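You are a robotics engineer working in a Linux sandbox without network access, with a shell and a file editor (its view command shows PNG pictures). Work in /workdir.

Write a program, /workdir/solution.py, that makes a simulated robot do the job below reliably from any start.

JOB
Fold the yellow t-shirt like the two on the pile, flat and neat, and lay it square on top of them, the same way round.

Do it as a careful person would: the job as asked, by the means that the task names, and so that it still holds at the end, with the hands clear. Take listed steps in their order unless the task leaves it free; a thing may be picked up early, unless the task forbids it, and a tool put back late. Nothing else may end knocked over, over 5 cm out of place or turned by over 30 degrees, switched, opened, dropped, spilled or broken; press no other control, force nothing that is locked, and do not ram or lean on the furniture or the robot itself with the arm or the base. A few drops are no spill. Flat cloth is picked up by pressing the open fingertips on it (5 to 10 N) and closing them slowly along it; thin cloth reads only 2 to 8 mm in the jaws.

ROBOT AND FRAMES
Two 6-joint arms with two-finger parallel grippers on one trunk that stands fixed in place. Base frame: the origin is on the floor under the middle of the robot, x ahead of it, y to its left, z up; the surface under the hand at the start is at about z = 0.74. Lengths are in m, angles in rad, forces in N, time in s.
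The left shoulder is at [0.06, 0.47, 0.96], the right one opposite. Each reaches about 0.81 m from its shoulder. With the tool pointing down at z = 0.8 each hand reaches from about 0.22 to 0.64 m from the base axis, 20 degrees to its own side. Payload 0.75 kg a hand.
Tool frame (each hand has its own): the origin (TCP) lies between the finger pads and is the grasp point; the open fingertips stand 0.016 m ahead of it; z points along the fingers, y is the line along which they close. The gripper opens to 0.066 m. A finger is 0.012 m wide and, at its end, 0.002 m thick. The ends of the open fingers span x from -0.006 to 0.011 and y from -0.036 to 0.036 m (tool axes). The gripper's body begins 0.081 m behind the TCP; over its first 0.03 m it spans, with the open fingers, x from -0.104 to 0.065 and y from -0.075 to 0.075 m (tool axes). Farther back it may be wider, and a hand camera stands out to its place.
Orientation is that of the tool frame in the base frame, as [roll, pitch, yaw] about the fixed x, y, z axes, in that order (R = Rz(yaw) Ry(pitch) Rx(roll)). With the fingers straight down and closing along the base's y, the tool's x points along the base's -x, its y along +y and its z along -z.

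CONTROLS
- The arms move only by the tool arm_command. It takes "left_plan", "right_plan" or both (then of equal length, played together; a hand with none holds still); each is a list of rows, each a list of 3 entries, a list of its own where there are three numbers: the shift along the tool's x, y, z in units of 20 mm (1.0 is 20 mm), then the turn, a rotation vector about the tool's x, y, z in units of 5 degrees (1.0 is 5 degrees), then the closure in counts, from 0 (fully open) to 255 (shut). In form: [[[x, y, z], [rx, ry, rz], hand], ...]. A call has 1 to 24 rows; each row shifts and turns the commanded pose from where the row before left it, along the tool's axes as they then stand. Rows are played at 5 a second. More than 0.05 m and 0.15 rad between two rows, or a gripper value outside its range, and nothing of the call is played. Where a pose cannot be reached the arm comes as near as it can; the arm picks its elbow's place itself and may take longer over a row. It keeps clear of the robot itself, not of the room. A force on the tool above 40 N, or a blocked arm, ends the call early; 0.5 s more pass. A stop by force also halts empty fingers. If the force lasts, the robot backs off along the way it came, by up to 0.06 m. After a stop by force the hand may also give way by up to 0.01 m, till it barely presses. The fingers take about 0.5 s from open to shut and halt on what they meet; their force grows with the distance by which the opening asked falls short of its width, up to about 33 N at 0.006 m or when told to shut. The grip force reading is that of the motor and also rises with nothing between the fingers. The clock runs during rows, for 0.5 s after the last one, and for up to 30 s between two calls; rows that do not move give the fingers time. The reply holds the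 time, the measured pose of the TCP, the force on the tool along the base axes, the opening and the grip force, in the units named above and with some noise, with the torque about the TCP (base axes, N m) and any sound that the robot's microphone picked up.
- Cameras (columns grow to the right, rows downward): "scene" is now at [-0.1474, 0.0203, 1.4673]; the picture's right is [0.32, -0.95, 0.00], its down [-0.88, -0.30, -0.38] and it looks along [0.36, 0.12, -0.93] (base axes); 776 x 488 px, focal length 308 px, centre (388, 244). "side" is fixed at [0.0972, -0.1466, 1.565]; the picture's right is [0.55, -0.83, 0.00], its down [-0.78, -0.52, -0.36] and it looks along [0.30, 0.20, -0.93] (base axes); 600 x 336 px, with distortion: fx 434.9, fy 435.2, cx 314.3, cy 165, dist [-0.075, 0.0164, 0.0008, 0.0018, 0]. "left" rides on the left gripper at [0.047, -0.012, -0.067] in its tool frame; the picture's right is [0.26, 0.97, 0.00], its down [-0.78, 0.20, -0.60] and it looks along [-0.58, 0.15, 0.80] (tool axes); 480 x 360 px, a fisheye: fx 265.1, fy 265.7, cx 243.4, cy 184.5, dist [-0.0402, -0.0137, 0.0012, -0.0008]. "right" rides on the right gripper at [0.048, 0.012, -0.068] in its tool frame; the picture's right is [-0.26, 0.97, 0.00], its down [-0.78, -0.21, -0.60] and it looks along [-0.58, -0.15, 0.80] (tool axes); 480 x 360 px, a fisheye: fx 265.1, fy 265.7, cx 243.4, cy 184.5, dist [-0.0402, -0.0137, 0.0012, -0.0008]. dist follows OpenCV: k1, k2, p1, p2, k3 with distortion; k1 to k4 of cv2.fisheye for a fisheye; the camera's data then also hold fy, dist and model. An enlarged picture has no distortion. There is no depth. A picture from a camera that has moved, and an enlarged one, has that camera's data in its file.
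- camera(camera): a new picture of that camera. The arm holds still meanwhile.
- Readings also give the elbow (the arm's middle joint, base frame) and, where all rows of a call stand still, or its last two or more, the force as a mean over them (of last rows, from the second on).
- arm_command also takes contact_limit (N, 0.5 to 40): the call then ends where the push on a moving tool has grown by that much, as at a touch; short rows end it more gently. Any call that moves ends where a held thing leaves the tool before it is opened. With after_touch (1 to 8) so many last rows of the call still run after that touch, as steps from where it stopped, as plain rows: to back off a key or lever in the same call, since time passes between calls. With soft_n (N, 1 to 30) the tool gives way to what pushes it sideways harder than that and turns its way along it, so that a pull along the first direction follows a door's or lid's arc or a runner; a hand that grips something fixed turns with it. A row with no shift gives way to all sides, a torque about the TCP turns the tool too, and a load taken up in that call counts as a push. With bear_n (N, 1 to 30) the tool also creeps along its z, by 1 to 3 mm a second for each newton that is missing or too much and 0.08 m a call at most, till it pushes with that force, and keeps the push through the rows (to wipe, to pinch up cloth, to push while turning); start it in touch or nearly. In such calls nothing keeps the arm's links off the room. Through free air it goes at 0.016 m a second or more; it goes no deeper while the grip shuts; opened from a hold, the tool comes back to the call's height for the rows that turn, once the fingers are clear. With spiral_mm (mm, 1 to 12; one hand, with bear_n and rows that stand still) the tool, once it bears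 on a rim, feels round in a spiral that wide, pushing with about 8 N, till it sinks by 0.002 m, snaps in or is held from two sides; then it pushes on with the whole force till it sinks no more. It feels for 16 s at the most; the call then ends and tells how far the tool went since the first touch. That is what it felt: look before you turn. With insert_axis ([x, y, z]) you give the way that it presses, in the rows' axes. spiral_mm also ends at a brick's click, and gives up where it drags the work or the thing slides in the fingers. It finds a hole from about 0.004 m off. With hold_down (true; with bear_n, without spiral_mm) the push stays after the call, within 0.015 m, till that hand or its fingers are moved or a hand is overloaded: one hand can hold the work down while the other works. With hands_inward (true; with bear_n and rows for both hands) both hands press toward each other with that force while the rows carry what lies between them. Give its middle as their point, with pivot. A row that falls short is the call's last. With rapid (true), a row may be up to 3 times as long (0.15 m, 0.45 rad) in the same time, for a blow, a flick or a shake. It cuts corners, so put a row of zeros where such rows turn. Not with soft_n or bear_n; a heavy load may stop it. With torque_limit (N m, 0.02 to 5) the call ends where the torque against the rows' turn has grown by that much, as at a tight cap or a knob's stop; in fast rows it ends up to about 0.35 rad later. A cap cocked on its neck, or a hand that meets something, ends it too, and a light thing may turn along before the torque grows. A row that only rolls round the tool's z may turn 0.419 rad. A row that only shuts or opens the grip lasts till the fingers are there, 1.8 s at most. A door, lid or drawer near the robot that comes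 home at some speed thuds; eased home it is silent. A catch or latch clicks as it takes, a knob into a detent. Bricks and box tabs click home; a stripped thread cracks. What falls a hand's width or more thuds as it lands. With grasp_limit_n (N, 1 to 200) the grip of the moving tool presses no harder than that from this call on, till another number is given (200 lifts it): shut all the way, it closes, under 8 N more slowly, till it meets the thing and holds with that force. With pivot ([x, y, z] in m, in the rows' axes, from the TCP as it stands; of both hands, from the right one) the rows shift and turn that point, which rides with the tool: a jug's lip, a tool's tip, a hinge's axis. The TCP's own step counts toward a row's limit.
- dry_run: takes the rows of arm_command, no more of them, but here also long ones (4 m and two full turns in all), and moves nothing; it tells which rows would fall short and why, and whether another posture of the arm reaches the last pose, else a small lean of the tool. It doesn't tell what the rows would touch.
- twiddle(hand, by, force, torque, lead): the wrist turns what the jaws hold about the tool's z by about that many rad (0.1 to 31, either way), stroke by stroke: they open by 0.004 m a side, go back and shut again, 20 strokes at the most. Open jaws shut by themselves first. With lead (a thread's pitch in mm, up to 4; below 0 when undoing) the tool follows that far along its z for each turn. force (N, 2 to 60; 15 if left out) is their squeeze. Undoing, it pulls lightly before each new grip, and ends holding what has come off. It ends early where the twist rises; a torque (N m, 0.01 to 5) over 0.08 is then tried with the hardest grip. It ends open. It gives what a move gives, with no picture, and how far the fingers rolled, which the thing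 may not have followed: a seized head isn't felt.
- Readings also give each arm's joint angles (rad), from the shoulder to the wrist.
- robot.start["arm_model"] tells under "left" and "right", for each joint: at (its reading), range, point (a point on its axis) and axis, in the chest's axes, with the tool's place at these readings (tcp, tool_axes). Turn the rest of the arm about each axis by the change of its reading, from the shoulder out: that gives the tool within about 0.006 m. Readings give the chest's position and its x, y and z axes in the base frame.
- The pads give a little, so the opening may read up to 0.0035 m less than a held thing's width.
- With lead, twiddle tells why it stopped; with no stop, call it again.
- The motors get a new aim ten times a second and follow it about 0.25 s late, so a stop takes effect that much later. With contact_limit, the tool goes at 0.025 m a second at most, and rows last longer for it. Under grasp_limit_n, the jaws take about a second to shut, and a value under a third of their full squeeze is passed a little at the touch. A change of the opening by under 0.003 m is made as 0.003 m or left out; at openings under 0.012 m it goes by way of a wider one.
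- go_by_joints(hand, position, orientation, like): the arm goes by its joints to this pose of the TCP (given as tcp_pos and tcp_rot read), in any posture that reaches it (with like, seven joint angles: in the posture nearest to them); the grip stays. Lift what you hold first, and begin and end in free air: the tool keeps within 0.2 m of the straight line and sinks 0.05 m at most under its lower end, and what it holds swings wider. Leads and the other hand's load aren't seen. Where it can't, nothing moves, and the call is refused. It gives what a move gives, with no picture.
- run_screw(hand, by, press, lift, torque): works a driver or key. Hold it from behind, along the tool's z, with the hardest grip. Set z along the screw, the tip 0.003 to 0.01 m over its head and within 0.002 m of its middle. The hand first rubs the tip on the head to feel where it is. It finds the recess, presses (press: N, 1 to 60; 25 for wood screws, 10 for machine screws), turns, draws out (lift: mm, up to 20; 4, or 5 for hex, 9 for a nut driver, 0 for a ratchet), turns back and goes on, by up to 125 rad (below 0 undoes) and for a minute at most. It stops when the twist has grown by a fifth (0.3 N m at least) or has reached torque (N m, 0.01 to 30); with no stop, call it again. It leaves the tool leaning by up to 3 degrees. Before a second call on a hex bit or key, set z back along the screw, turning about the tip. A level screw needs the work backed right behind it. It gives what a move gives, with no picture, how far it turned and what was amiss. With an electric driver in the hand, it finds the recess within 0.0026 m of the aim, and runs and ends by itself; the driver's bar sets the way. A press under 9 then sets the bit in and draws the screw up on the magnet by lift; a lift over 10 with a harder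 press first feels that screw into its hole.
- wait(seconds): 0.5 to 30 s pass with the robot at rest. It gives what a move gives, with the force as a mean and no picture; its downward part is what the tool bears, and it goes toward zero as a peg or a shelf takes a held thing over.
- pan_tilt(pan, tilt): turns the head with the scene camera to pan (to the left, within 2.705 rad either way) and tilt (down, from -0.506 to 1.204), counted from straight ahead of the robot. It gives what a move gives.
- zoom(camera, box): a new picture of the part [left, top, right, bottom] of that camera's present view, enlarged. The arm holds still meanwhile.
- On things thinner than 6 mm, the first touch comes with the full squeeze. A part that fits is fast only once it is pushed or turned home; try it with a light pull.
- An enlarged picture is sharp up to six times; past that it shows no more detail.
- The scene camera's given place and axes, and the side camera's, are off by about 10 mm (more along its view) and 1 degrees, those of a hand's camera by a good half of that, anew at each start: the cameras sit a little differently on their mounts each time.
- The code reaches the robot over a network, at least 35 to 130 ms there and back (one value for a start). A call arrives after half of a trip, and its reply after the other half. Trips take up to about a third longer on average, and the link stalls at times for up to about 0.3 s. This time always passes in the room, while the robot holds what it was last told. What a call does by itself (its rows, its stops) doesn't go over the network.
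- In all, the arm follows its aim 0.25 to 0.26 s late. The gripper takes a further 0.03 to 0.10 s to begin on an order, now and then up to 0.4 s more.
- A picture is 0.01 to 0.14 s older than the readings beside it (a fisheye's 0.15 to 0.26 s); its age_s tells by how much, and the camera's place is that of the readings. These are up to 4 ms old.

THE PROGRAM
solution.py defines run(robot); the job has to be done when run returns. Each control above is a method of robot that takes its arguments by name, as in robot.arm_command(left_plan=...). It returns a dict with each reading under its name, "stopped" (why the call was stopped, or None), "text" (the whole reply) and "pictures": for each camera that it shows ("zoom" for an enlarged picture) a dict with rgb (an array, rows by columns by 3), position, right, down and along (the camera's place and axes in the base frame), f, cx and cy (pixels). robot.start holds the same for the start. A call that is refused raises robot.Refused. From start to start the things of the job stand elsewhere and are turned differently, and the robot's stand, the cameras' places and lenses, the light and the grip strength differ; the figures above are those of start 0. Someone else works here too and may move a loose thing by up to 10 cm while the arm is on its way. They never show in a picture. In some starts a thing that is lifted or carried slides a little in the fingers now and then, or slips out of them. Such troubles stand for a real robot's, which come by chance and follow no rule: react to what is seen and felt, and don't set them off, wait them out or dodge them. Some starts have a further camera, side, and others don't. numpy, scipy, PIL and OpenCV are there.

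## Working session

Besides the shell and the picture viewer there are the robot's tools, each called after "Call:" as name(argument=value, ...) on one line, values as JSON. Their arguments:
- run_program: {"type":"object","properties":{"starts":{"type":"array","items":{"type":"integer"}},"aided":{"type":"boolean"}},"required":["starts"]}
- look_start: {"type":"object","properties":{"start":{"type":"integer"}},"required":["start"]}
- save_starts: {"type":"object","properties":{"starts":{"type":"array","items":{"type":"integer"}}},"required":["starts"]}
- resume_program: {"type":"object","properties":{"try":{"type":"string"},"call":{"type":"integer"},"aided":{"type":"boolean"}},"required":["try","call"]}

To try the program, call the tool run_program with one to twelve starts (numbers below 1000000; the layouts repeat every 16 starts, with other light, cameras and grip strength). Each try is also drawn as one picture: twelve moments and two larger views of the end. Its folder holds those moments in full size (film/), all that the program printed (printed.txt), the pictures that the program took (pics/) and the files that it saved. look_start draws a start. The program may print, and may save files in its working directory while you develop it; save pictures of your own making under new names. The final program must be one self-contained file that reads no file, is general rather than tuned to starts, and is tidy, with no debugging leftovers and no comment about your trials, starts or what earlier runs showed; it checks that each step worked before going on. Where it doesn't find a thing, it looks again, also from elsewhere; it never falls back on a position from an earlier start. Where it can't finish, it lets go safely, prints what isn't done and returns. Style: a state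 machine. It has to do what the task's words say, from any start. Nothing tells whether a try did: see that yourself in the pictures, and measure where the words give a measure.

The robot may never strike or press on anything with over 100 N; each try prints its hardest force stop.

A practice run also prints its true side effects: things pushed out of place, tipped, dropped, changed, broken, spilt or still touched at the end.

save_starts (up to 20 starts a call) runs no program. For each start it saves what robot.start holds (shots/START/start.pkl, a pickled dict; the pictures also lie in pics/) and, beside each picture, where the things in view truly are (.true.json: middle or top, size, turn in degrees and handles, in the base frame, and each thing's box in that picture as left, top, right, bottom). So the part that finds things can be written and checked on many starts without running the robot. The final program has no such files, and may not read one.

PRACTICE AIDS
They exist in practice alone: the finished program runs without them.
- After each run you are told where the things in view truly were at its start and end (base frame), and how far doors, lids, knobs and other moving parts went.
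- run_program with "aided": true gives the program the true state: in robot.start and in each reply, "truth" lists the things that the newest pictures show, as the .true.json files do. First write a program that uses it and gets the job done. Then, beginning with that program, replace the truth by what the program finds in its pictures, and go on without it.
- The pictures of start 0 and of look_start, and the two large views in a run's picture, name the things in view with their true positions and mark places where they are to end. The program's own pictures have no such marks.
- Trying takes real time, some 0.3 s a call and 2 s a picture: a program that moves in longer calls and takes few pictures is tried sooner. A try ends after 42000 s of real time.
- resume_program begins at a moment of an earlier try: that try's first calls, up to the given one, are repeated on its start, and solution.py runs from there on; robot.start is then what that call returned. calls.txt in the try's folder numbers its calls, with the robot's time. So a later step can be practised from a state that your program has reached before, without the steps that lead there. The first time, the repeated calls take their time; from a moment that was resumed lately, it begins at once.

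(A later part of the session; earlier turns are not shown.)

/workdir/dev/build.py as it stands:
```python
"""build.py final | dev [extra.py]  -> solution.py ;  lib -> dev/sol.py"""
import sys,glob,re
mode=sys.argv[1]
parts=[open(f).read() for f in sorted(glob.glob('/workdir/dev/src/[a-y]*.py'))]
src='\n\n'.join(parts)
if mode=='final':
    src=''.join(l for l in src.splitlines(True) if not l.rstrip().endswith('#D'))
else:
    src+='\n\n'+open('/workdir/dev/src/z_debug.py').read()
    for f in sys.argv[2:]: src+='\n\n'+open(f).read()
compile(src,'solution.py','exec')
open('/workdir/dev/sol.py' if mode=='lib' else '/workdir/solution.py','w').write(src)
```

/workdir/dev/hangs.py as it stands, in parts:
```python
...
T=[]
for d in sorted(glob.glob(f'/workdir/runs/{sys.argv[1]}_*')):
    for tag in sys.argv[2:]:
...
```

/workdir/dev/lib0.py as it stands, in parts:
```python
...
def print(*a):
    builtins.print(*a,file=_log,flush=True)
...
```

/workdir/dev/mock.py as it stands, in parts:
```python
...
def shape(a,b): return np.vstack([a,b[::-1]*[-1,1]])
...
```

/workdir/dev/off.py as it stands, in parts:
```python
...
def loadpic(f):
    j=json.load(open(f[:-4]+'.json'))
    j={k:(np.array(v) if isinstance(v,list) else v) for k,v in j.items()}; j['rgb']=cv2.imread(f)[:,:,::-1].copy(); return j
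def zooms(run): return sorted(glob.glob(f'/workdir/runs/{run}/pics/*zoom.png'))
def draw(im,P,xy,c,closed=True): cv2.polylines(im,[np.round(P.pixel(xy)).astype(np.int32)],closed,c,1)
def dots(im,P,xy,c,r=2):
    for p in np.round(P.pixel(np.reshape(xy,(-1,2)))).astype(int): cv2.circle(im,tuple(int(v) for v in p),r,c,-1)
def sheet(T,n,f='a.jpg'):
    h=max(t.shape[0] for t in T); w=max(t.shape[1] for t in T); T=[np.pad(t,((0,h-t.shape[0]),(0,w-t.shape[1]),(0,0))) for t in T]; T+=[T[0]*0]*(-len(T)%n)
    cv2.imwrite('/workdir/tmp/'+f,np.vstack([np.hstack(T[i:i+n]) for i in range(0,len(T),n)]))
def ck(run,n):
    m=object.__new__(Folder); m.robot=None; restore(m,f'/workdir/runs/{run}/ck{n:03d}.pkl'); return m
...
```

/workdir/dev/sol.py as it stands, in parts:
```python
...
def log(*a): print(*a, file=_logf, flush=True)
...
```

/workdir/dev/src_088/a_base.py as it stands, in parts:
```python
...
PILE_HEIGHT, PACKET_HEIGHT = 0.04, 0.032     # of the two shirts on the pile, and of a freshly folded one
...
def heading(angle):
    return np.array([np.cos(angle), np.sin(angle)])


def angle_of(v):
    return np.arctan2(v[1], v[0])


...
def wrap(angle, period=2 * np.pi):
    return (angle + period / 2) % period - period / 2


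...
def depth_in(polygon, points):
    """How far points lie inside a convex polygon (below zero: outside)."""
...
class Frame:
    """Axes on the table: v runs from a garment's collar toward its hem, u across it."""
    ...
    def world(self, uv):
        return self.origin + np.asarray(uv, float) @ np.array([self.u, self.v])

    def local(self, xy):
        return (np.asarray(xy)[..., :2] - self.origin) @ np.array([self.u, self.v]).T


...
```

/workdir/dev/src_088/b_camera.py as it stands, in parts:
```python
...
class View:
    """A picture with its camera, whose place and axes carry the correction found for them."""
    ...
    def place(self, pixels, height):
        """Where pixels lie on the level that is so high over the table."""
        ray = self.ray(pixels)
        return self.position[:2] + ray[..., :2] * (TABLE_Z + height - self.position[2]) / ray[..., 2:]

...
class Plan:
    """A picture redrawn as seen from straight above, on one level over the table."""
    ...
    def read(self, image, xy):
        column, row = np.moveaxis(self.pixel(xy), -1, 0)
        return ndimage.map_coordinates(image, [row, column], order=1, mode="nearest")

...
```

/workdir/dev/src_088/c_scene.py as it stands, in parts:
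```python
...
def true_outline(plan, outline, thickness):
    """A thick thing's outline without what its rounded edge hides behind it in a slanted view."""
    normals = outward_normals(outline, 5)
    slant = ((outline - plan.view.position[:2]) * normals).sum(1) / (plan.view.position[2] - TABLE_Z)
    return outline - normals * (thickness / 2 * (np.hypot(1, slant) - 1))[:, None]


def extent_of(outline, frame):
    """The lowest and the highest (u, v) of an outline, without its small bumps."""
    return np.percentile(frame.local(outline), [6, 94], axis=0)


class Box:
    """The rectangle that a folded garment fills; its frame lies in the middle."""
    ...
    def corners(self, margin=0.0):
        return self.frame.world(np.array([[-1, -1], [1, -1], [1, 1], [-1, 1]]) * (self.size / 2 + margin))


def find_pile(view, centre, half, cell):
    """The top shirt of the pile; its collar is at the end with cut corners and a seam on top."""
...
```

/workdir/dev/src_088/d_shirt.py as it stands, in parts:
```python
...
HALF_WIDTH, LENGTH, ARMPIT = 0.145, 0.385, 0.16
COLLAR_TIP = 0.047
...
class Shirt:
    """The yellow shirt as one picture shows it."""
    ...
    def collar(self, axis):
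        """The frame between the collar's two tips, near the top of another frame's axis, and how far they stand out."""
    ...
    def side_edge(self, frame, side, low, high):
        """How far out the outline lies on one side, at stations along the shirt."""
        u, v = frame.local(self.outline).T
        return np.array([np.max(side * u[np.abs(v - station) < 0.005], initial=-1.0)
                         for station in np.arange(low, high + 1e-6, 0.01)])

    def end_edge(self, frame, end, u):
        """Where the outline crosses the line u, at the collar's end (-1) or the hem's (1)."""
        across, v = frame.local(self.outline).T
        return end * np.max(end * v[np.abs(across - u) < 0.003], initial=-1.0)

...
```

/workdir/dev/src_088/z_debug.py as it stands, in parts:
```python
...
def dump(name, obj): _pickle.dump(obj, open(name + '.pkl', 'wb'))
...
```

View /workdir/tmp/a.jpg

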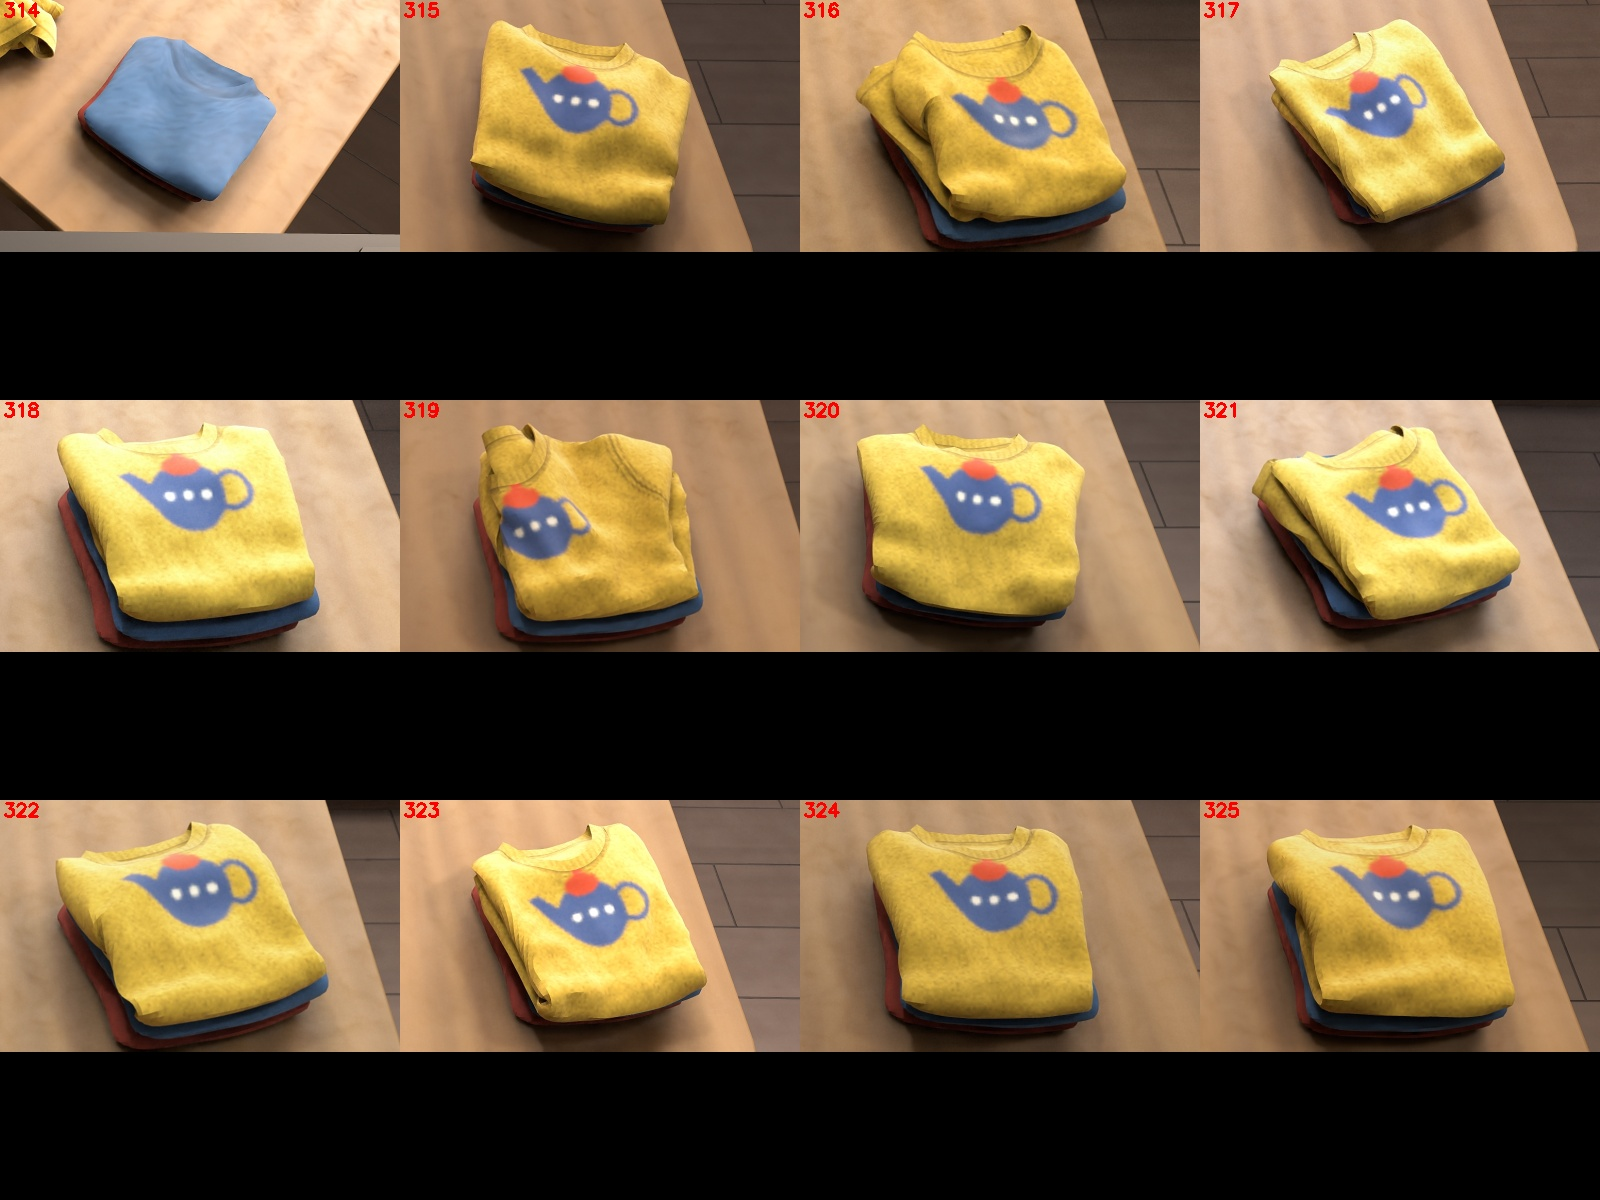

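```bash
cd /workdir; cat > dev/allpics.py <<'E'
import sys,glob,cv2,numpy as np,os
d=sys.argv[1]; first=int(sys.argv[2]) if len(sys.argv)>2 else 0; last=int(sys.argv[3]) if len(sys.argv)>3 else 999; tiles=[]; W,H=400,252
d=d if os.path.isdir(d) else f'/workdir/runs/{d}/pics'
for f in sorted(glob.glob(d+'/*_zoom.png')):
    n=int(os.path.basename(f)[:3])
    if not first<=n<=last: continue
    o=cv2.resize(cv2.imread(f),(W,H),interpolation=cv2.INTER_AREA)
    cv2.putText(o,str(n),(3,16),0,.6,(0,0,255),2); tiles.append(o)
tiles+=[tiles[0]*0]*(-len(tiles)%4)
cv2.imwrite('/workdir/tmp/a.jpg',np.vstack([np.hstack(tiles[i:i+4]) for i in range(0,len(tiles),4)]))
E
python3 dev/allpics.py 088_start319 12; cat runs/088_start319/printed.txt; cat dev/off.py
```

```text
The shirt lies folded on the pile.
import sys,os; sys.path.insert(0,'/workdir/dev'); os.chdir('/workdir/tmp')
from sol import *
import pickle,json,glob,re
def loadpic(f):
    j=json.load(open(f[:-4]+'.json'))
    j={k:(np.array(v) if isinstance(v,list) else v) for k,v in j.items()}; j['rgb']=cv2.imread(f)[:,:,::-1].copy(); return j
def zooms(run): return sorted(glob.glob(f'/workdir/runs/{run}/pics/*zoom.png'))
def draw(im,P,xy,c,closed=True): cv2.polylines(im,[np.round(P.pixel(xy)).astype(np.int32)],closed,c,1)
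def dots(im,P,xy,c,r=2):
    for p in np.round(P.pixel(np.reshape(xy,(-1,2)))).astype(int): cv2.circle(im,tuple(int(v) for v in p),r,c,-1)
def sheet(T,n,f='a.jpg'):
    h=max(t.shape[0] for t in T); w=max(t.shape[1] for t in T); T=[np.pad(t,((0,h-t.shape[0]),(0,w-t.shape[1]),(0,0))) for t in T]; T+=[T[0]*0]*(-len(T)%n)
    cv2.imwrite('/workdir/tmp/'+f,np.vstack([np.hstack(T[i:i+n]) for i in range(0,len(T),n)]))
def ck(run,n):
    m=object.__new__(Folder); m.robot=None; restore(m,f'/workdir/runs/{run}/ck{n:03d}.pkl'); return m
def cks(run): return [int(f[-7:-4]) for f in sorted(glob.glob(f'/workdir/runs/{run}/ck*.pkl'))]
```

View /workdir/tmp/a.jpg

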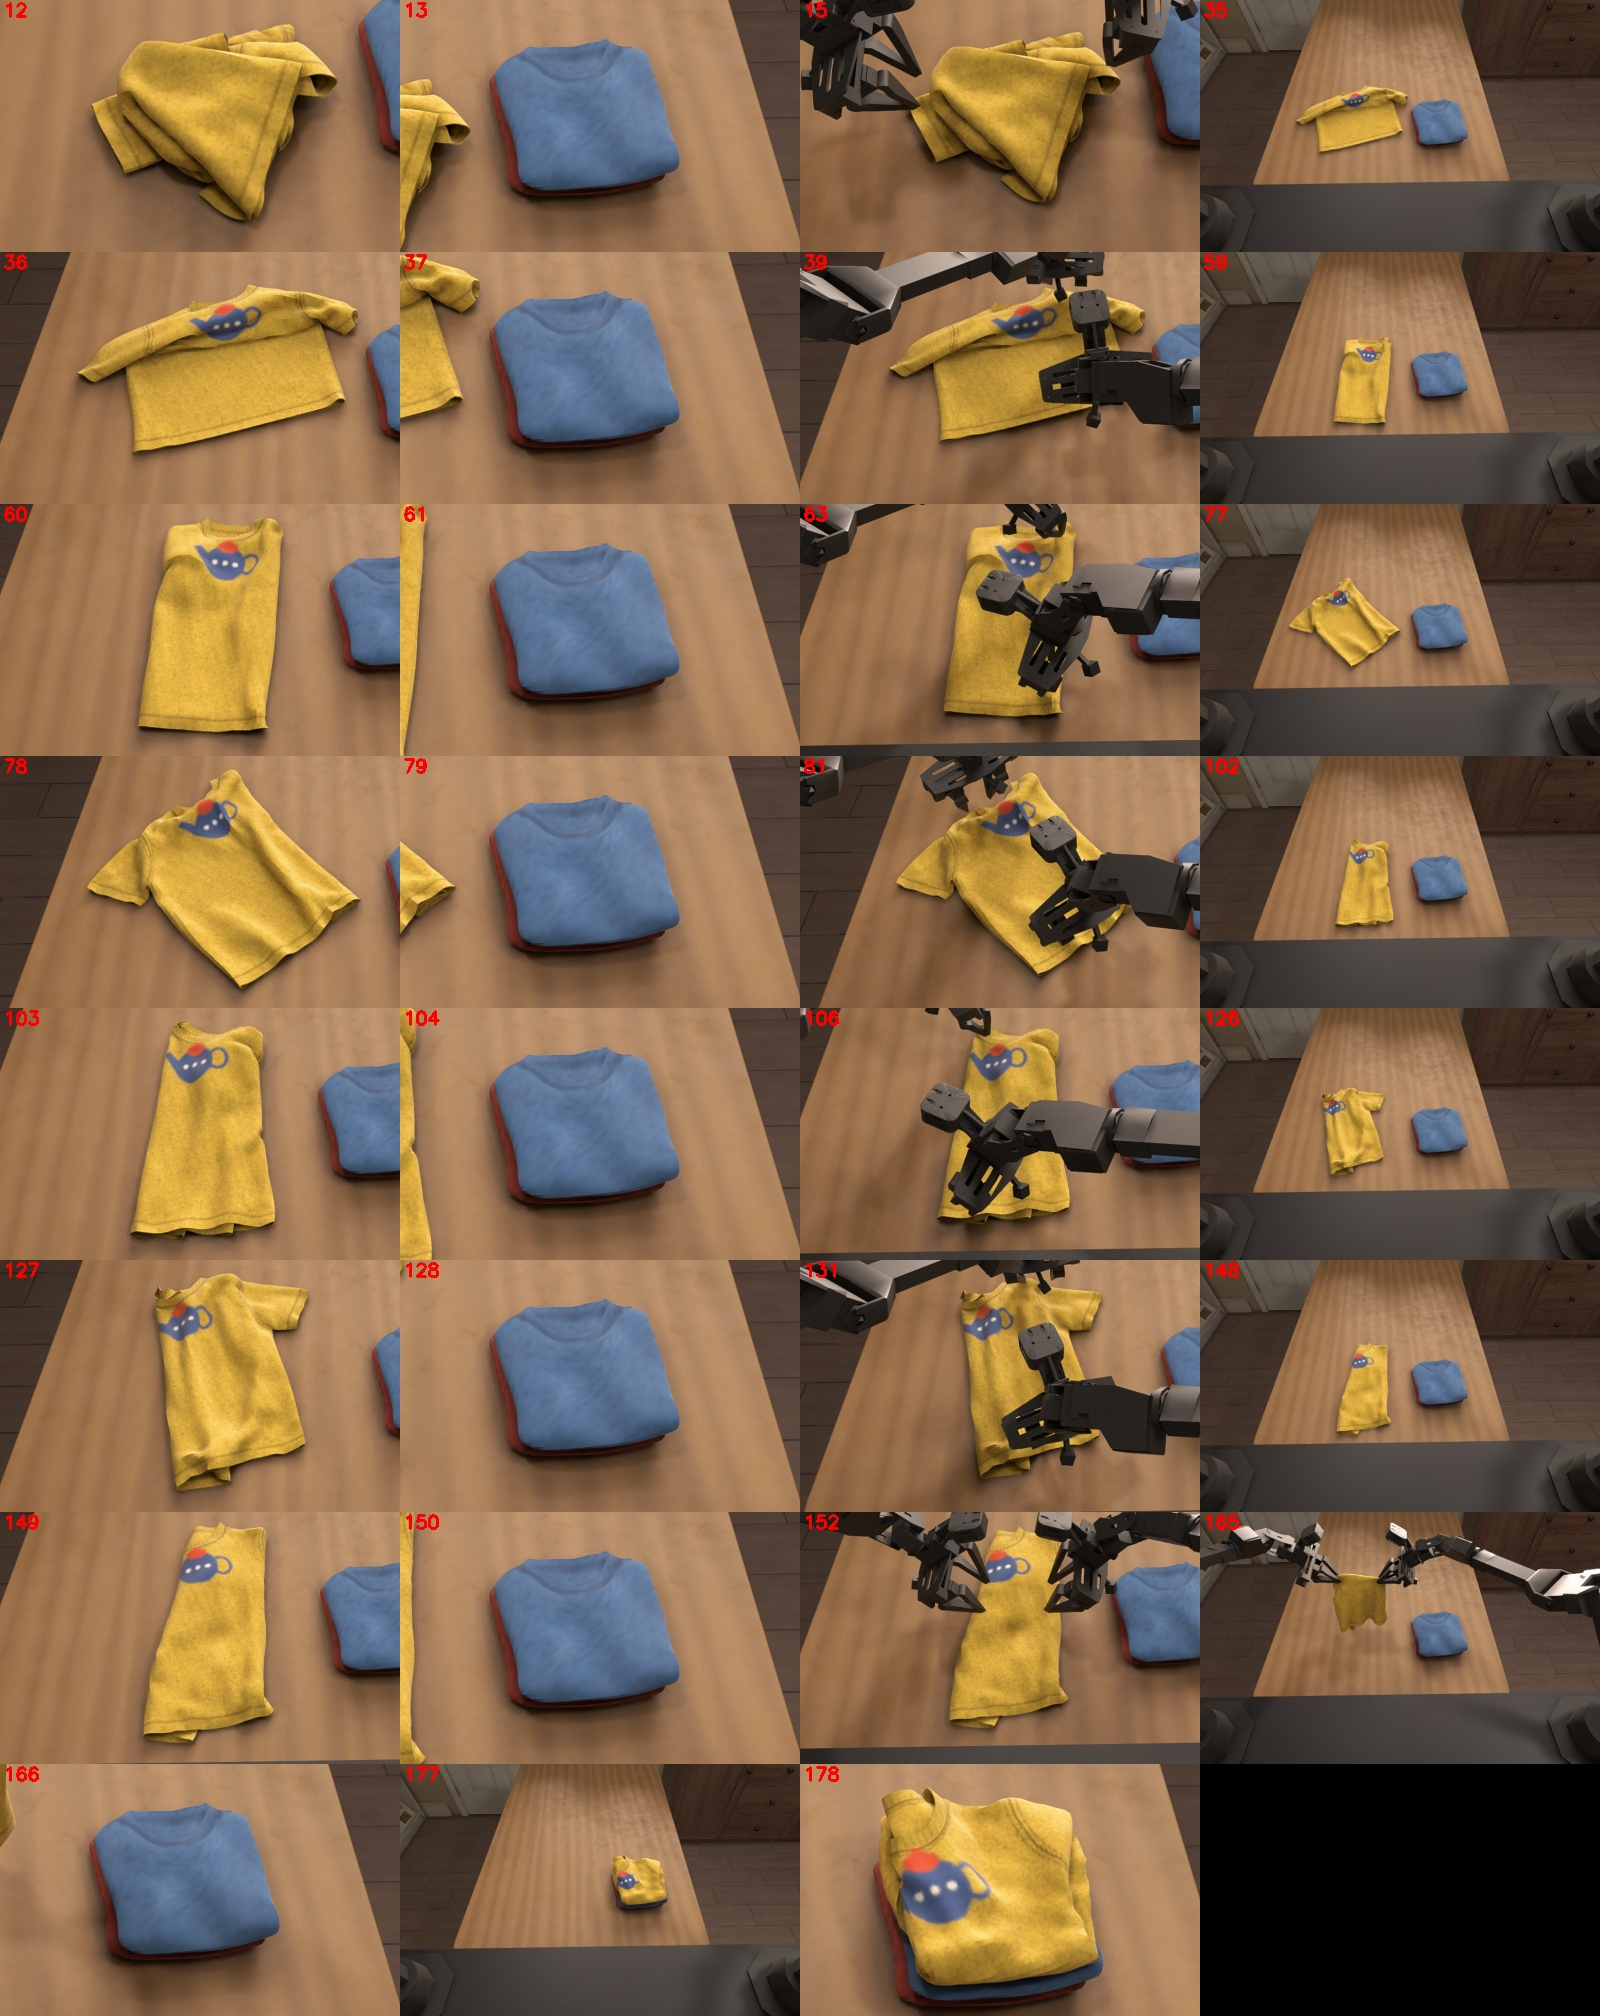

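```bash
cd /workdir/dev; python3 build.py lib x_par.py; cat > r319.py <<'E'
from off import *
def shirt_of(run,w,z,h=.004):
    wide=View(loadpic(f'/workdir/keep/{run}/{w:03d}_zoom.png')); o=Shirt(Plan(wide,[.5,0],.65,.004,h)).outline
    c,half=(o.min(0)+o.max(0))/2,np.ptp(o,axis=0).max()/2+.05
    return Shirt(Plan(View(loadpic(f'/workdir/keep/{run}/{z:03d}_zoom.png')),c,half,.00125,h))
T=[]
for w,side in ((59,0),(77,-1),(102,0),(126,1),(148,0)):
    S=shirt_of('088_319',w,w+1); im=S.plan.rgb.copy(); box=Box(S.outline,[-1,0]); frame=box.frame
    if side:
        if w==77: frame=Box(S.outline,heading(np.pi+.6)).frame
        hem=S.end_edge(frame,1,0.0); edge=S.side_edge(frame,side,hem-.16,hem-.04)
        frame=Frame(frame.world([side*(np.median(edge)-HALF_WIDTH),hem-LENGTH]),frame.v)
    else: frame=Frame(box.frame.world([0.0, box.frame.local(box.outline)[:, 1].min()]), box.frame.v)
    c,score=S.collar(frame)
    print(w,box.size,'v',frame.v,'collar',score,frame.local(c.origin),'print',frame.local(S.print_centre), 'u',frame.u)
    draw(im,S.plan,frame.world([[0,-.03],[0,.4]]),(255,0,0),False); dots(im,S.plan,c.world([[-COLLAR_TIP,0],[COLLAR_TIP,0]]),(0,255,0),3); dots(im,S.plan,S.print_centre,(255,255,255),3)
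    T.append(im[:,:,::-1])
sheet(T,3)
E
python3 r319.py
```

```text
59 [0.175 0.367] v [-1.     0.009] collar 0.009122448300061443 [0.011 0.001] print [0.003 0.097] u [-0.009 -1.   ]
77 [0.268 0.341] v [-0.733 -0.68 ] collar 0.00803840580566254 [0.038 0.035] print [-0.001  0.109] u [ 0.68  -0.733]
102 [0.169 0.368] v [-1.    -0.009] collar 0.007449996627131852 [-0.006  0.006] print [-0.039  0.095] u [ 0.009 -1.   ]
126 [0.22  0.371] v [-0.961 -0.276] collar 0.007285696158744489 [0.039 0.026] print [0.011 0.119] u [ 0.276 -0.961]
148 [0.154 0.383] v [-1.  0.] collar 0.010934536019630549 [0.007 0.01 ] print [-0.032  0.104] u [-0. -1.]
```

View /workdir/tmp/a.jpg

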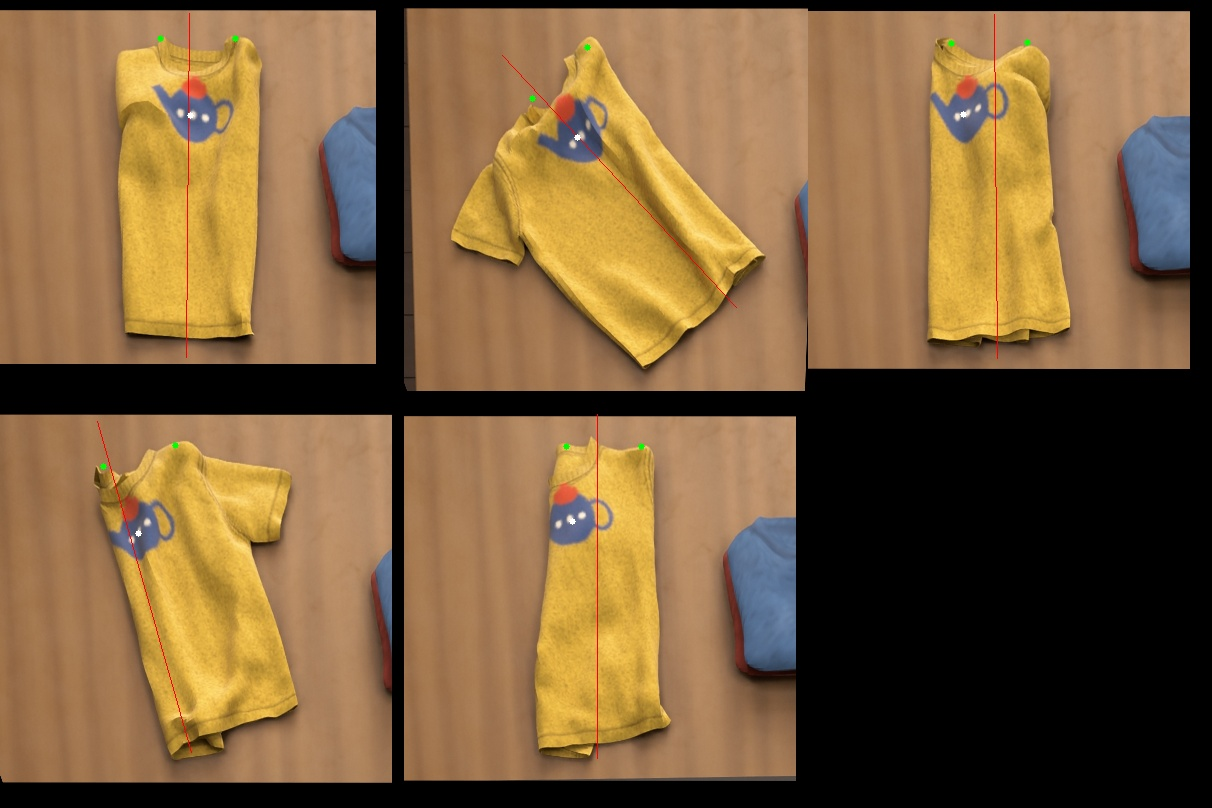

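```bash
cd /workdir; cd dev; cat > colpr.py <<'E'
from off import *
R=[]
for d in sorted(glob.glob('/workdir/runs/0[678]*')):
    run=d.split('/')[-1]
    if not os.path.exists(d+'/log.txt') or int(run[:3])<64: continue
    L=open(d+'/log.txt').read(); st=[(m.group(1),int(m.group(2)),m.start()) for m in re.finditer(r'STATE (\w+) call=(\d+)',L)]
    for i,(s,n,p) in enumerate(st):
        if s!='hang_by_crease': continue
        try: M=ck(run,n)
        except Exception as e: continue
        if M.state_name!='hang_by_crease': continue
        f=M.frame; c=f.local(M.collar.origin); pr=f.local(M.shirt.print_centre)
        nxt=[x[0] for x in st[i+1:i+4]]
        m=re.search(r'strip \[\s*(\S+)\s+(\S+).*?\n.*?\n.*?\n\s+strip collar \S+ \[\s*(\S+)\s+\S+\s*\] print \[\s*(\S+)',L[p:]) if nxt[:3]==['stretch_crease','tuck_sides','check_strip'] else None
        out=[float(m.group(k).rstrip(']')) for k in (1,3,4)] if m else [np.nan]*3
        R.append((run,n,len(M.open_sides),M.open_sides[0],*(1000*np.r_[c,pr,c[0]-pr[0],out])))
pickle.dump(R,open('colpr.pkl','wb'))
A=np.array([r[2:] for r in R])
for k in (2,1):
    B=A[A[:,0]==k]; print(k,len(B),'diff pct',np.percentile(B[:,6],[0,2,10,50,90,98,100]).round())
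    g=B[~np.isnan(B[:,7])]; print(' corr diff vs strip print',np.corrcoef(g[:,6],g[:,9])[0,1],np.polyfit(g[:,6],g[:,9],1), 'strip print',g[:,9].mean(),g[:,9].std(),'collar',g[:,8].mean(),g[:,8].std())
print('run call sides side cu cv pu pv diff width scu spu')
for r in R:
    if r[2]==1 or abs(r[8]-5)>14: print(r[0],r[1],*[f'{x:5.0f}' for x in r[2:]])
E
python3 colpr.py
```

```text
2 105 diff pct [-6. -6. -0. 11. 20. 26. 39.]
 corr diff vs strip print -0.21543459639534096 [-0.246 -2.247] strip print -5.170454545454546 8.902529761647797 collar 3.4204545454545454 12.8255086651821
1 23 diff pct [-14. -14. -11.   1.   9.  13.  14.]
 corr diff vs strip print -0.47026578802212476 [-0.514 -7.703] strip print -8.0 8.361402004344779 collar -3.5217391304347827 10.894232878863182
run call sides side cu cv pu pv diff width scu spu
064_start171 32     2     1    20    93    -1   183    22   162     5   -12
064_start175 32     2     1    18   112    -2   192    19   155    15    -4
074_start191 32     2     1    22   139    -3   218    24   168    19    -0
076_start212 83     1     1    -7     3    -3   107    -3   162     7     1
076_start213 73     1     1    -5    12     6    98   -11   161    -1    -4
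076_start214 67     1     1    -3     3    -3   100     1   165    -1    -9
076_start216 75     1     1     1    12    10    99   -10   159   -17   -13
076_start217 78     1     1    -4    12     0   109    -4   162    -4    -4
076_start221 32     2     1    34    50     1   134    33   176   -35   -42
076_start221 67     1    -1     4    -5    -5   101     9   183   -19   -22
076_start221 118     1     1     1     5    -5   105     6   184   -22   -27
076_start222 44     2     1    23   132     1   199    21   152    -5   -17
076_start222 78     1     1    15     3     9    95     6   159    -4    -8
076_start225 32     2     1    25    75     4   162    21   172   -23   -21
078_start2 48     2     1    21    97     1   186    20   nan   nan   nan
079_start226 34     2     1    19    77    -2   153    20   156    -4   -11
079_start231 78     1    -1    -0    -1   -12   111    12   171     2   -14
079_start241 32     2     1    24    57     5   136    19   168   -18   -24
079_start241 80     1     1    -8     4    -8   102    -0   170   -11   -11
080_start270 40     2     1    21    75     0   132    21   162    14     2
081_start278 32     2     1    17    66    -3   150    19   166    10     1
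081_start281 32     2     1    18   101    -7   164    25   154   -12    -9
081_start285 33     2     1    18    73   -21   143    39   151     3   -13
082_start286 41     2     1    19    97    -1   181    20   169    20     2
082_start286 75     1     1     4    -0     3   111     1   158    16     0
082_start288 76     1     1     2    -8     3   103    -1   165    -2     1
082_start289 91     1     1    -9    -2   -12    95     3   157    -7   -14
082_start290 72     1     1   -10    11     4   107   -14   177     8    -3
082_start290 107     1    -1    -2    13   -11   115    10   158   -22   -12
082_start291 75     1    -1    -8    12   -17    99     9   150    -9    -5
082_start293 77     1     1     8     6     8   106    -0   176    10    -9
082_start293 112     1    -1     3    17    -4   106     7   170   -15   -26
082_start295 66     1     1    -4    11    -2   109    -2   162    17     4
082_start296 67     1     1    20     8    24    93    -4   159    -2    -2
082_start297 93     1     1     6    10     5   108     1   149     4     1
082_start299 32     2     1    19    96    -2   172    20   166     7    -4
082_start299 67     1    -1     9     8    -4   101    14   155   -10    -7
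082_start301 79     1     1   -12    15     1    97   -14   171     1    -1
084_start302 42     2     1    20   114     1   194    20   158    13     1
084_start304 94     2     1     6   138   -19   218    25   166     7    -1
084_start307 32     2     1    21    94     2   154    19   164    10     1
084_start310 32     2     1    15    57   -11   148    26   153    11    -8
```

```bash
cd /workdir/dev; cat > meas.py <<'E'
"""measures the packets of a final-build run from its pictures: python3 meas.py RUN"""
from off import *
T=[]
for d in sorted(glob.glob(f'/workdir/runs/{sys.argv[1]}_*')):
    run=d.split('/')[-1]; Z=zooms(run)
    if not Z: continue
    pile=None; packet=None
    for a,b in zip(Z,Z[1:]):
        wide=View(loadpic(a))
        if wide.focal>700: continue
        nxt=[f for f in Z if f>a][:2]
        rough=find_pile(wide,[.5,0],.65,.003)
        if rough:
            for f in nxt:
                v=View(loadpic(f)); c=v.place(np.array(v.rgb.shape[1::-1])/2,.03)
                if v.focal>700 and np.linalg.norm(c-rough.frame.origin)<.06:
                    p=find_pile(v,rough.frame.origin,.17,.00125)
                    if p and p.size.prod()>.031: pile=p; packet=None
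        elif pile and packet is None:
            h=PILE_HEIGHT+PACKET_HEIGHT/2
            try: S=Shirt(Plan(View(loadpic(b)),pile.frame.origin,.16,.00125,h))
            except NotFound: continue
            if S.area>.02 and np.linalg.norm(S.centre-pile.frame.origin)<.06: packet=Box(true_outline(S.plan,S.outline,PACKET_HEIGHT),pile.frame.v); SS=S
    if packet is None: print(run,'no packet'); continue
    low,high=extent_of(packet.outline,pile.frame)-extent_of(pile.outline,pile.frame)
    out=-depth_in(packet.corners(),packet.outline).min(); f=pile.frame
    col=SS.collar(Frame(f.world([0,-.1]),f.v))
    print(run,'pile',(1000*pile.size).round(),'size',(1000*(high-low)).round(),'low',(1000*low).round(),'high',(1000*high).round(),f'out {out*1000:.0f} turn {np.degrees(wrap(angle_of(packet.frame.v)-angle_of(f.v))):.0f}','print',(1000*packet.frame.local(SS.print_centre)).round(),'collar',(1000*packet.frame.local(col.frame.origin)).round())
    im=SS.plan.rgb.copy(); draw(im,SS.plan,pile.outline,(0,0,255)); draw(im,SS.plan,packet.outline,(255,0,0)); im=cv2.resize(im,None,fx=1.5,fy=1.5)[:,:,::-1].copy(); cv2.putText(im,run[9:],(3,16),0,.6,(0,0,255),2); T.append(im)
sheet(T,4)
E
python3 meas.py 088
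```

```text
088_start314 no packet
088_start315 no packet
088_start316 pile [169. 184.] size [18.  9.] low [-17. -10.] high [ 1. -1.] out 8 turn -5 print [19.  4.] collar [  17. -107.]
088_start317 pile [169. 184.] size [10. 12.] low [-21.  -4.] high [-11.   8.] out 7 turn 8 print [-6. -9.] collar [ -14. -103.]
088_start318 pile [170. 183.] size [9. 7.] low [ -4. -10.] high [ 5. -3.] out 4 turn 0 print [  0. -19.] collar [  -1. -101.]
088_start319 no packet
088_start320 pile [171. 186.] size [27.  2.] low [-13.   5.] high [13.  7.] out 8 turn -2 print [  6. -20.] collar [   4. -103.]
088_start321 pile [173. 188.] size [8. 8.] low [-17.   8.] high [-9. 15.] out 9 turn 14 print [15. -1.] collar [ -4. -97.]
088_start322 pile [175. 189.] size [0. 1.] low [-8.  3.] high [-8.  4.] out 10 turn -2 print [ 16. -30.] collar [  -3. -105.]
088_start323 no packet
088_start324 pile [173. 188.] size [9. 7.] low [-14.  -1.] high [-6.  6.] out 6 turn 2 print [ 10. -19.] collar [   6. -106.]
088_start325 no packet
```

View /workdir/tmp/a.jpg

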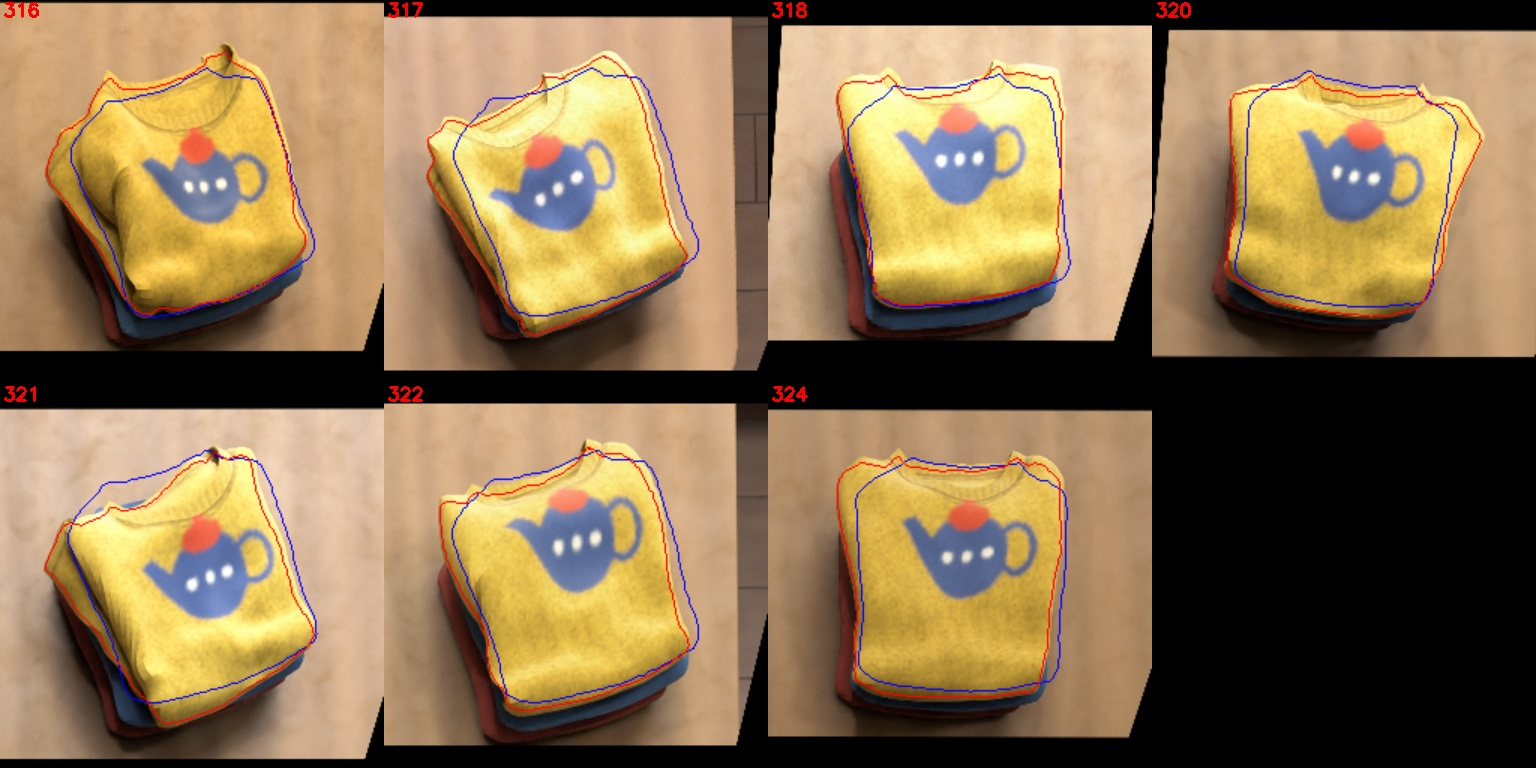

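```bash
cd /workdir/dev; cat > wid2.py <<'E'
from off import *
R=[]
for d in sorted(glob.glob('/workdir/runs/0[678]*')):
    run=d.split('/')[-1]
    if not os.path.exists(d+'/log.txt') or int(run[:3]) not in (64,69,74,79,80,81,82,84): continue
    L=open(d+'/log.txt').read()
    m=re.search(r'result size \[(.*?)\] low \[(.*?)\] high \[(.*?)\] turn (\S+) out (\S+)',L)
    s=re.findall(r'strip \[\s*(\S+)\s+(\S+)\s*\].*?\n\s+edge \[(.*?)\]\n\s+edge \[(.*?)\]\n',L)
    if not m or not s: continue
    sz,lo,hi=[np.array(list(map(float,g.split())))*1000 for g in m.groups()[:3]]
    e=[np.array(list(map(float,x.split()))) for x in s[-1][2:]]; w=e[0]+e[1]
    tk=len(re.findall('STATE tuck_sides',L))
    R.append([int(run[:3]),int(run[9:]),tk,float(s[-1][0])*1000,w[:2].mean(),w[3:6].mean(),w[-2:].mean(),*sz,*lo,*hi,float(m.group(4)),float(m.group(5))*1000])
R=np.array(R); R=R[np.argsort(R[:,3])]
print(' run start tk   w  top  mid  hem   dw   dl  lou  lov  hiu  hiv turn out')
for r in R: print(*[f'{x:4.0f}' for x in r])
print(*[f'{x:4.0f}' for x in R.mean(0)]); print(*[f'{x:4.0f}' for x in R.std(0)])
print(np.polyfit(R[:,3]-160,R[:,7],1), np.corrcoef(R[:,[3,4,5,6,7]].T)[-1])
E
python3 wid2.py
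```

```text
 run start tk   w  top  mid  hem   dw   dl  lou  lov  hiu  hiv turn out
  81  275    1  142  130  139  142   -5   10  -15   -2  -20    8    1    6
  64  166    1  145  141  144  144   -4   20   12    1    8   20   -1    4
  74  195    1  148  140  143  148   -6   19   -0   -1   -6   17   -2    6
  82  297    2  149  140  142  150   -5    8  -12   -4  -16    4   -0    6
  81  280    1  150  144  145  150    5    6   -3    0    2    6    1    5
  82  291    2  150  150  147  140   -7   10  -10   -2  -17    8    2    4
  81  285    1  151  144  148  152   11    4   -3    2    8    6    0    6
  81  283    1  151  149  149  150   -4    8   -3    1   -7    9    0    6
  81  274    1  151  142  142  152    5    4   -7    3   -2    7   -5   12
  64  173    1  152  136  143  153    5   19  -14   -1   -9   18    0   10
  64  169    1  152  136  146  151  -11   17   -3   -6  -14   12    2    6
  64  164    1  152  133  144  152   -2   18    7   -3    5   15    1    4
  64  168    1  152  145  149  152   -2    5   -1    1   -2    6   -2    6
  74  189    1  153  152  150  154    9   19    3   -2   12   16   -4    7
  74  197    1  153  149  148  153   14   10   -4    2   10   12   -4    6
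  84  310    1  153  150  152  150    7    7    5    6   12   14   -1    5
  81  281    1  154  146  148  154   17    6   -8   -6    9   -0   -2    6
  81  284    1  154  154  150  146   12    4   -8   -6    3   -2   -2    7
  74  198    1  154  146  148  154   -4   16   10    8    5   24   -4    6
  82  299    2  155  156  151  152   10    9   -4   -3    6    7    2    4
  64  175    1  155  146  155  152    4   14   -6   -4   -2   10    0    8
  79  226    1  156  150  154  155   -4    3  -11   -3  -16    0    2    4
  84  311    1  156  148  154  146    5    6   -8    1   -3    7   -1    8
  84  306    1  156  146  150  156   32    2  -15    0   17    2    2    8
  64  172    1  157  153  153  154   -7   12    1   -8   -6    4    1    6
  79  239    1  157  148  156  153   -3   12   -4   -2   -7    9    0    6
  82  289    2  157  154  152  155  -15   11    6    0   -9   11    0    7
  81  276    1  158  153  157  156    5   16   -9   -4   -4   12    3    5
  84  303    1  158  156  156  155    6    5   -4   -1    3    4    0    6
  64  174    1  158  152  153  158   18    3   -3    4   15    7  -12    6
  82  290    3  158  158  156  150    9   -2  -12   -0   -3   -2    1    7
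  82  286    2  158  152  155  153    5   16    4  -19    9   -3   -8   10
  84  302    1  158  152  152  158   12    2  -16  -10   -4   -8   -1    7
  80  256    1  159  153  152  157   10   11    7   -5   17    6   -8    3
  82  296    2  159  152  150  160   11    2   -3   -6    7   -3  -14    8
  74  196    1  159  156  159  152    6    9  -15    4   -8   12   -0    9
  84  308    1  159  156  158  151    3   11  -15   -7  -12    4    4    8
  84  309    1  159  158  156  157    4    6    1   -1    5    5   -4    8
  64  167    1  160  158  157  148   11   13   -7    4    4   18    4    5
  80  254    1  160  160  159  157    7    5  -13   -2   -7    2    1    4
  74  193    1  160  158  157  158   -5    9   -1    9   -6   18    2   12
  64  165    1  161  163  157  148    5   12   -1   -3    4    9   -4    5
  84  313    1  161  156  160  160    2    6    5   -6    7   -0   -6   11
  84  312    1  162  153  152  162   15    1  -10    4    6    5   -5    5
  64  171    1  162  150  158  158    1   10   -2    2   -1   13    1    4
  82  295    2  162  162  161  150    9   12   -3   -7    6    5   -4    9
  80  270    1  162  159  157  162   -4    1    0    2   -4    2   -2    7
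  74  194    1  163  165  161  158    6    9   -9   12   -3   21   -2    6
  81  273    1  163  161  159  160   -1    3  -13    7  -14   10    2   13
  69  181    1  164  154  154  163   14   10   -4    2   10   12  -10    8
  84  307    1  164  164  163  153   14   18  -12   -9    2    9   -4    8
  81  277    1  165  164  160  149   12   -4   -8   -0    4   -5   -4    5
  82  288    2  165  152  163  164    2   15    3   -4    5   10   -2    8
  69  177    1  166  166  163  157  -11    2    2   14   -9   17   -1    9
  84  304    1  166  167  162  156    9    2   -4   -0    4    2   -2   10
  69  178    1  166  164  164  164   15    9  -21    2   -6   11   -2    8
  81  278    1  166  154  162  166    1   17   -1   -2    1   16   -1    9
  69  176    1  167  164  161  164   18   14   -7    1   11   15   -4    6
  80  272    1  168  160  166  163   21    8  -17   -4    4    3   -2    9
  74  191    1  168  160  167  164   11   14  -13   -0   -2   13    2    6
  82  293    3  170  166  168  153   30   29  -12  -20   18    9   -0    9
  79  241    2  170  162  159  168    1    1   -3   12   -2   13   -2    6
  69  180    1  170  167  168  162   17   19  -21    1   -5   20    2    7
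  69  187    1  170  166  168  166   20   14   -7    3   13   16   -4    7
  74  192    1  171  158  162  174   14   14   -5    2    9   16   -1    9
  69  184    1  172  152  159  172   -1   10   -1   -3   -2    6   -1    4
  69  185    1  172  162  170  166   19   15  -20    1   -0   16    3    9
  69  182    1  173  156  163  174   27   15  -10    4   16   19    9    8
  74  199    1  174  170  172  156   28   12  -10   -2   18   10    2    9
  81  279    1  179  180  175  157   30    6  -14   -2   16    4    2    8
  76  241    1  160  154  156  156    7   10   -6   -1    1    9   -1    7
   7   54    0    7    9    8    7   10    6    7    6    9    7    4    2
[0.733 7.109] [0.534 0.474 0.496 0.322 1.   ]
```

```bash
cd /workdir; for s in 316 321 317; do cp -r runs/088_start$s/pics keep/088_$s; done; python3 - <<'E'
import cv2,glob,numpy as np,os
T=[]
for s,k in ((320,8),(316,8),(321,8)):
    fs=sorted(glob.glob(f'/workdir/keep/088_{s}/*_zoom.png'))
    print(s,[os.path.basename(f)[:3] for f in fs])
E
python3 dev/allpics.py /workdir/keep/088_320 40
```

```text
320 ['004', '006', '008', '011', '012', '013', '022', '023', '024', '026', '045', '046', '047', '050', '079', '080', '081', '083', '105', '106', '123', '124']
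316 ['004', '006', '008', '011', '012', '013', '015', '034', '035', '036', '039', '075', '076', '077', '083', '084', '085', '088', '095', '096', '108', '109', '116', '117']
321 ['004', '006', '008', '011', '012', '013', '015', '035', '036', '037', '040', '061', '062', '063', '065', '102', '103', '104', '106', '147', '148', '149', '155', '156', '157', '159', '164', '165', '178', '179', '185', '186']
```

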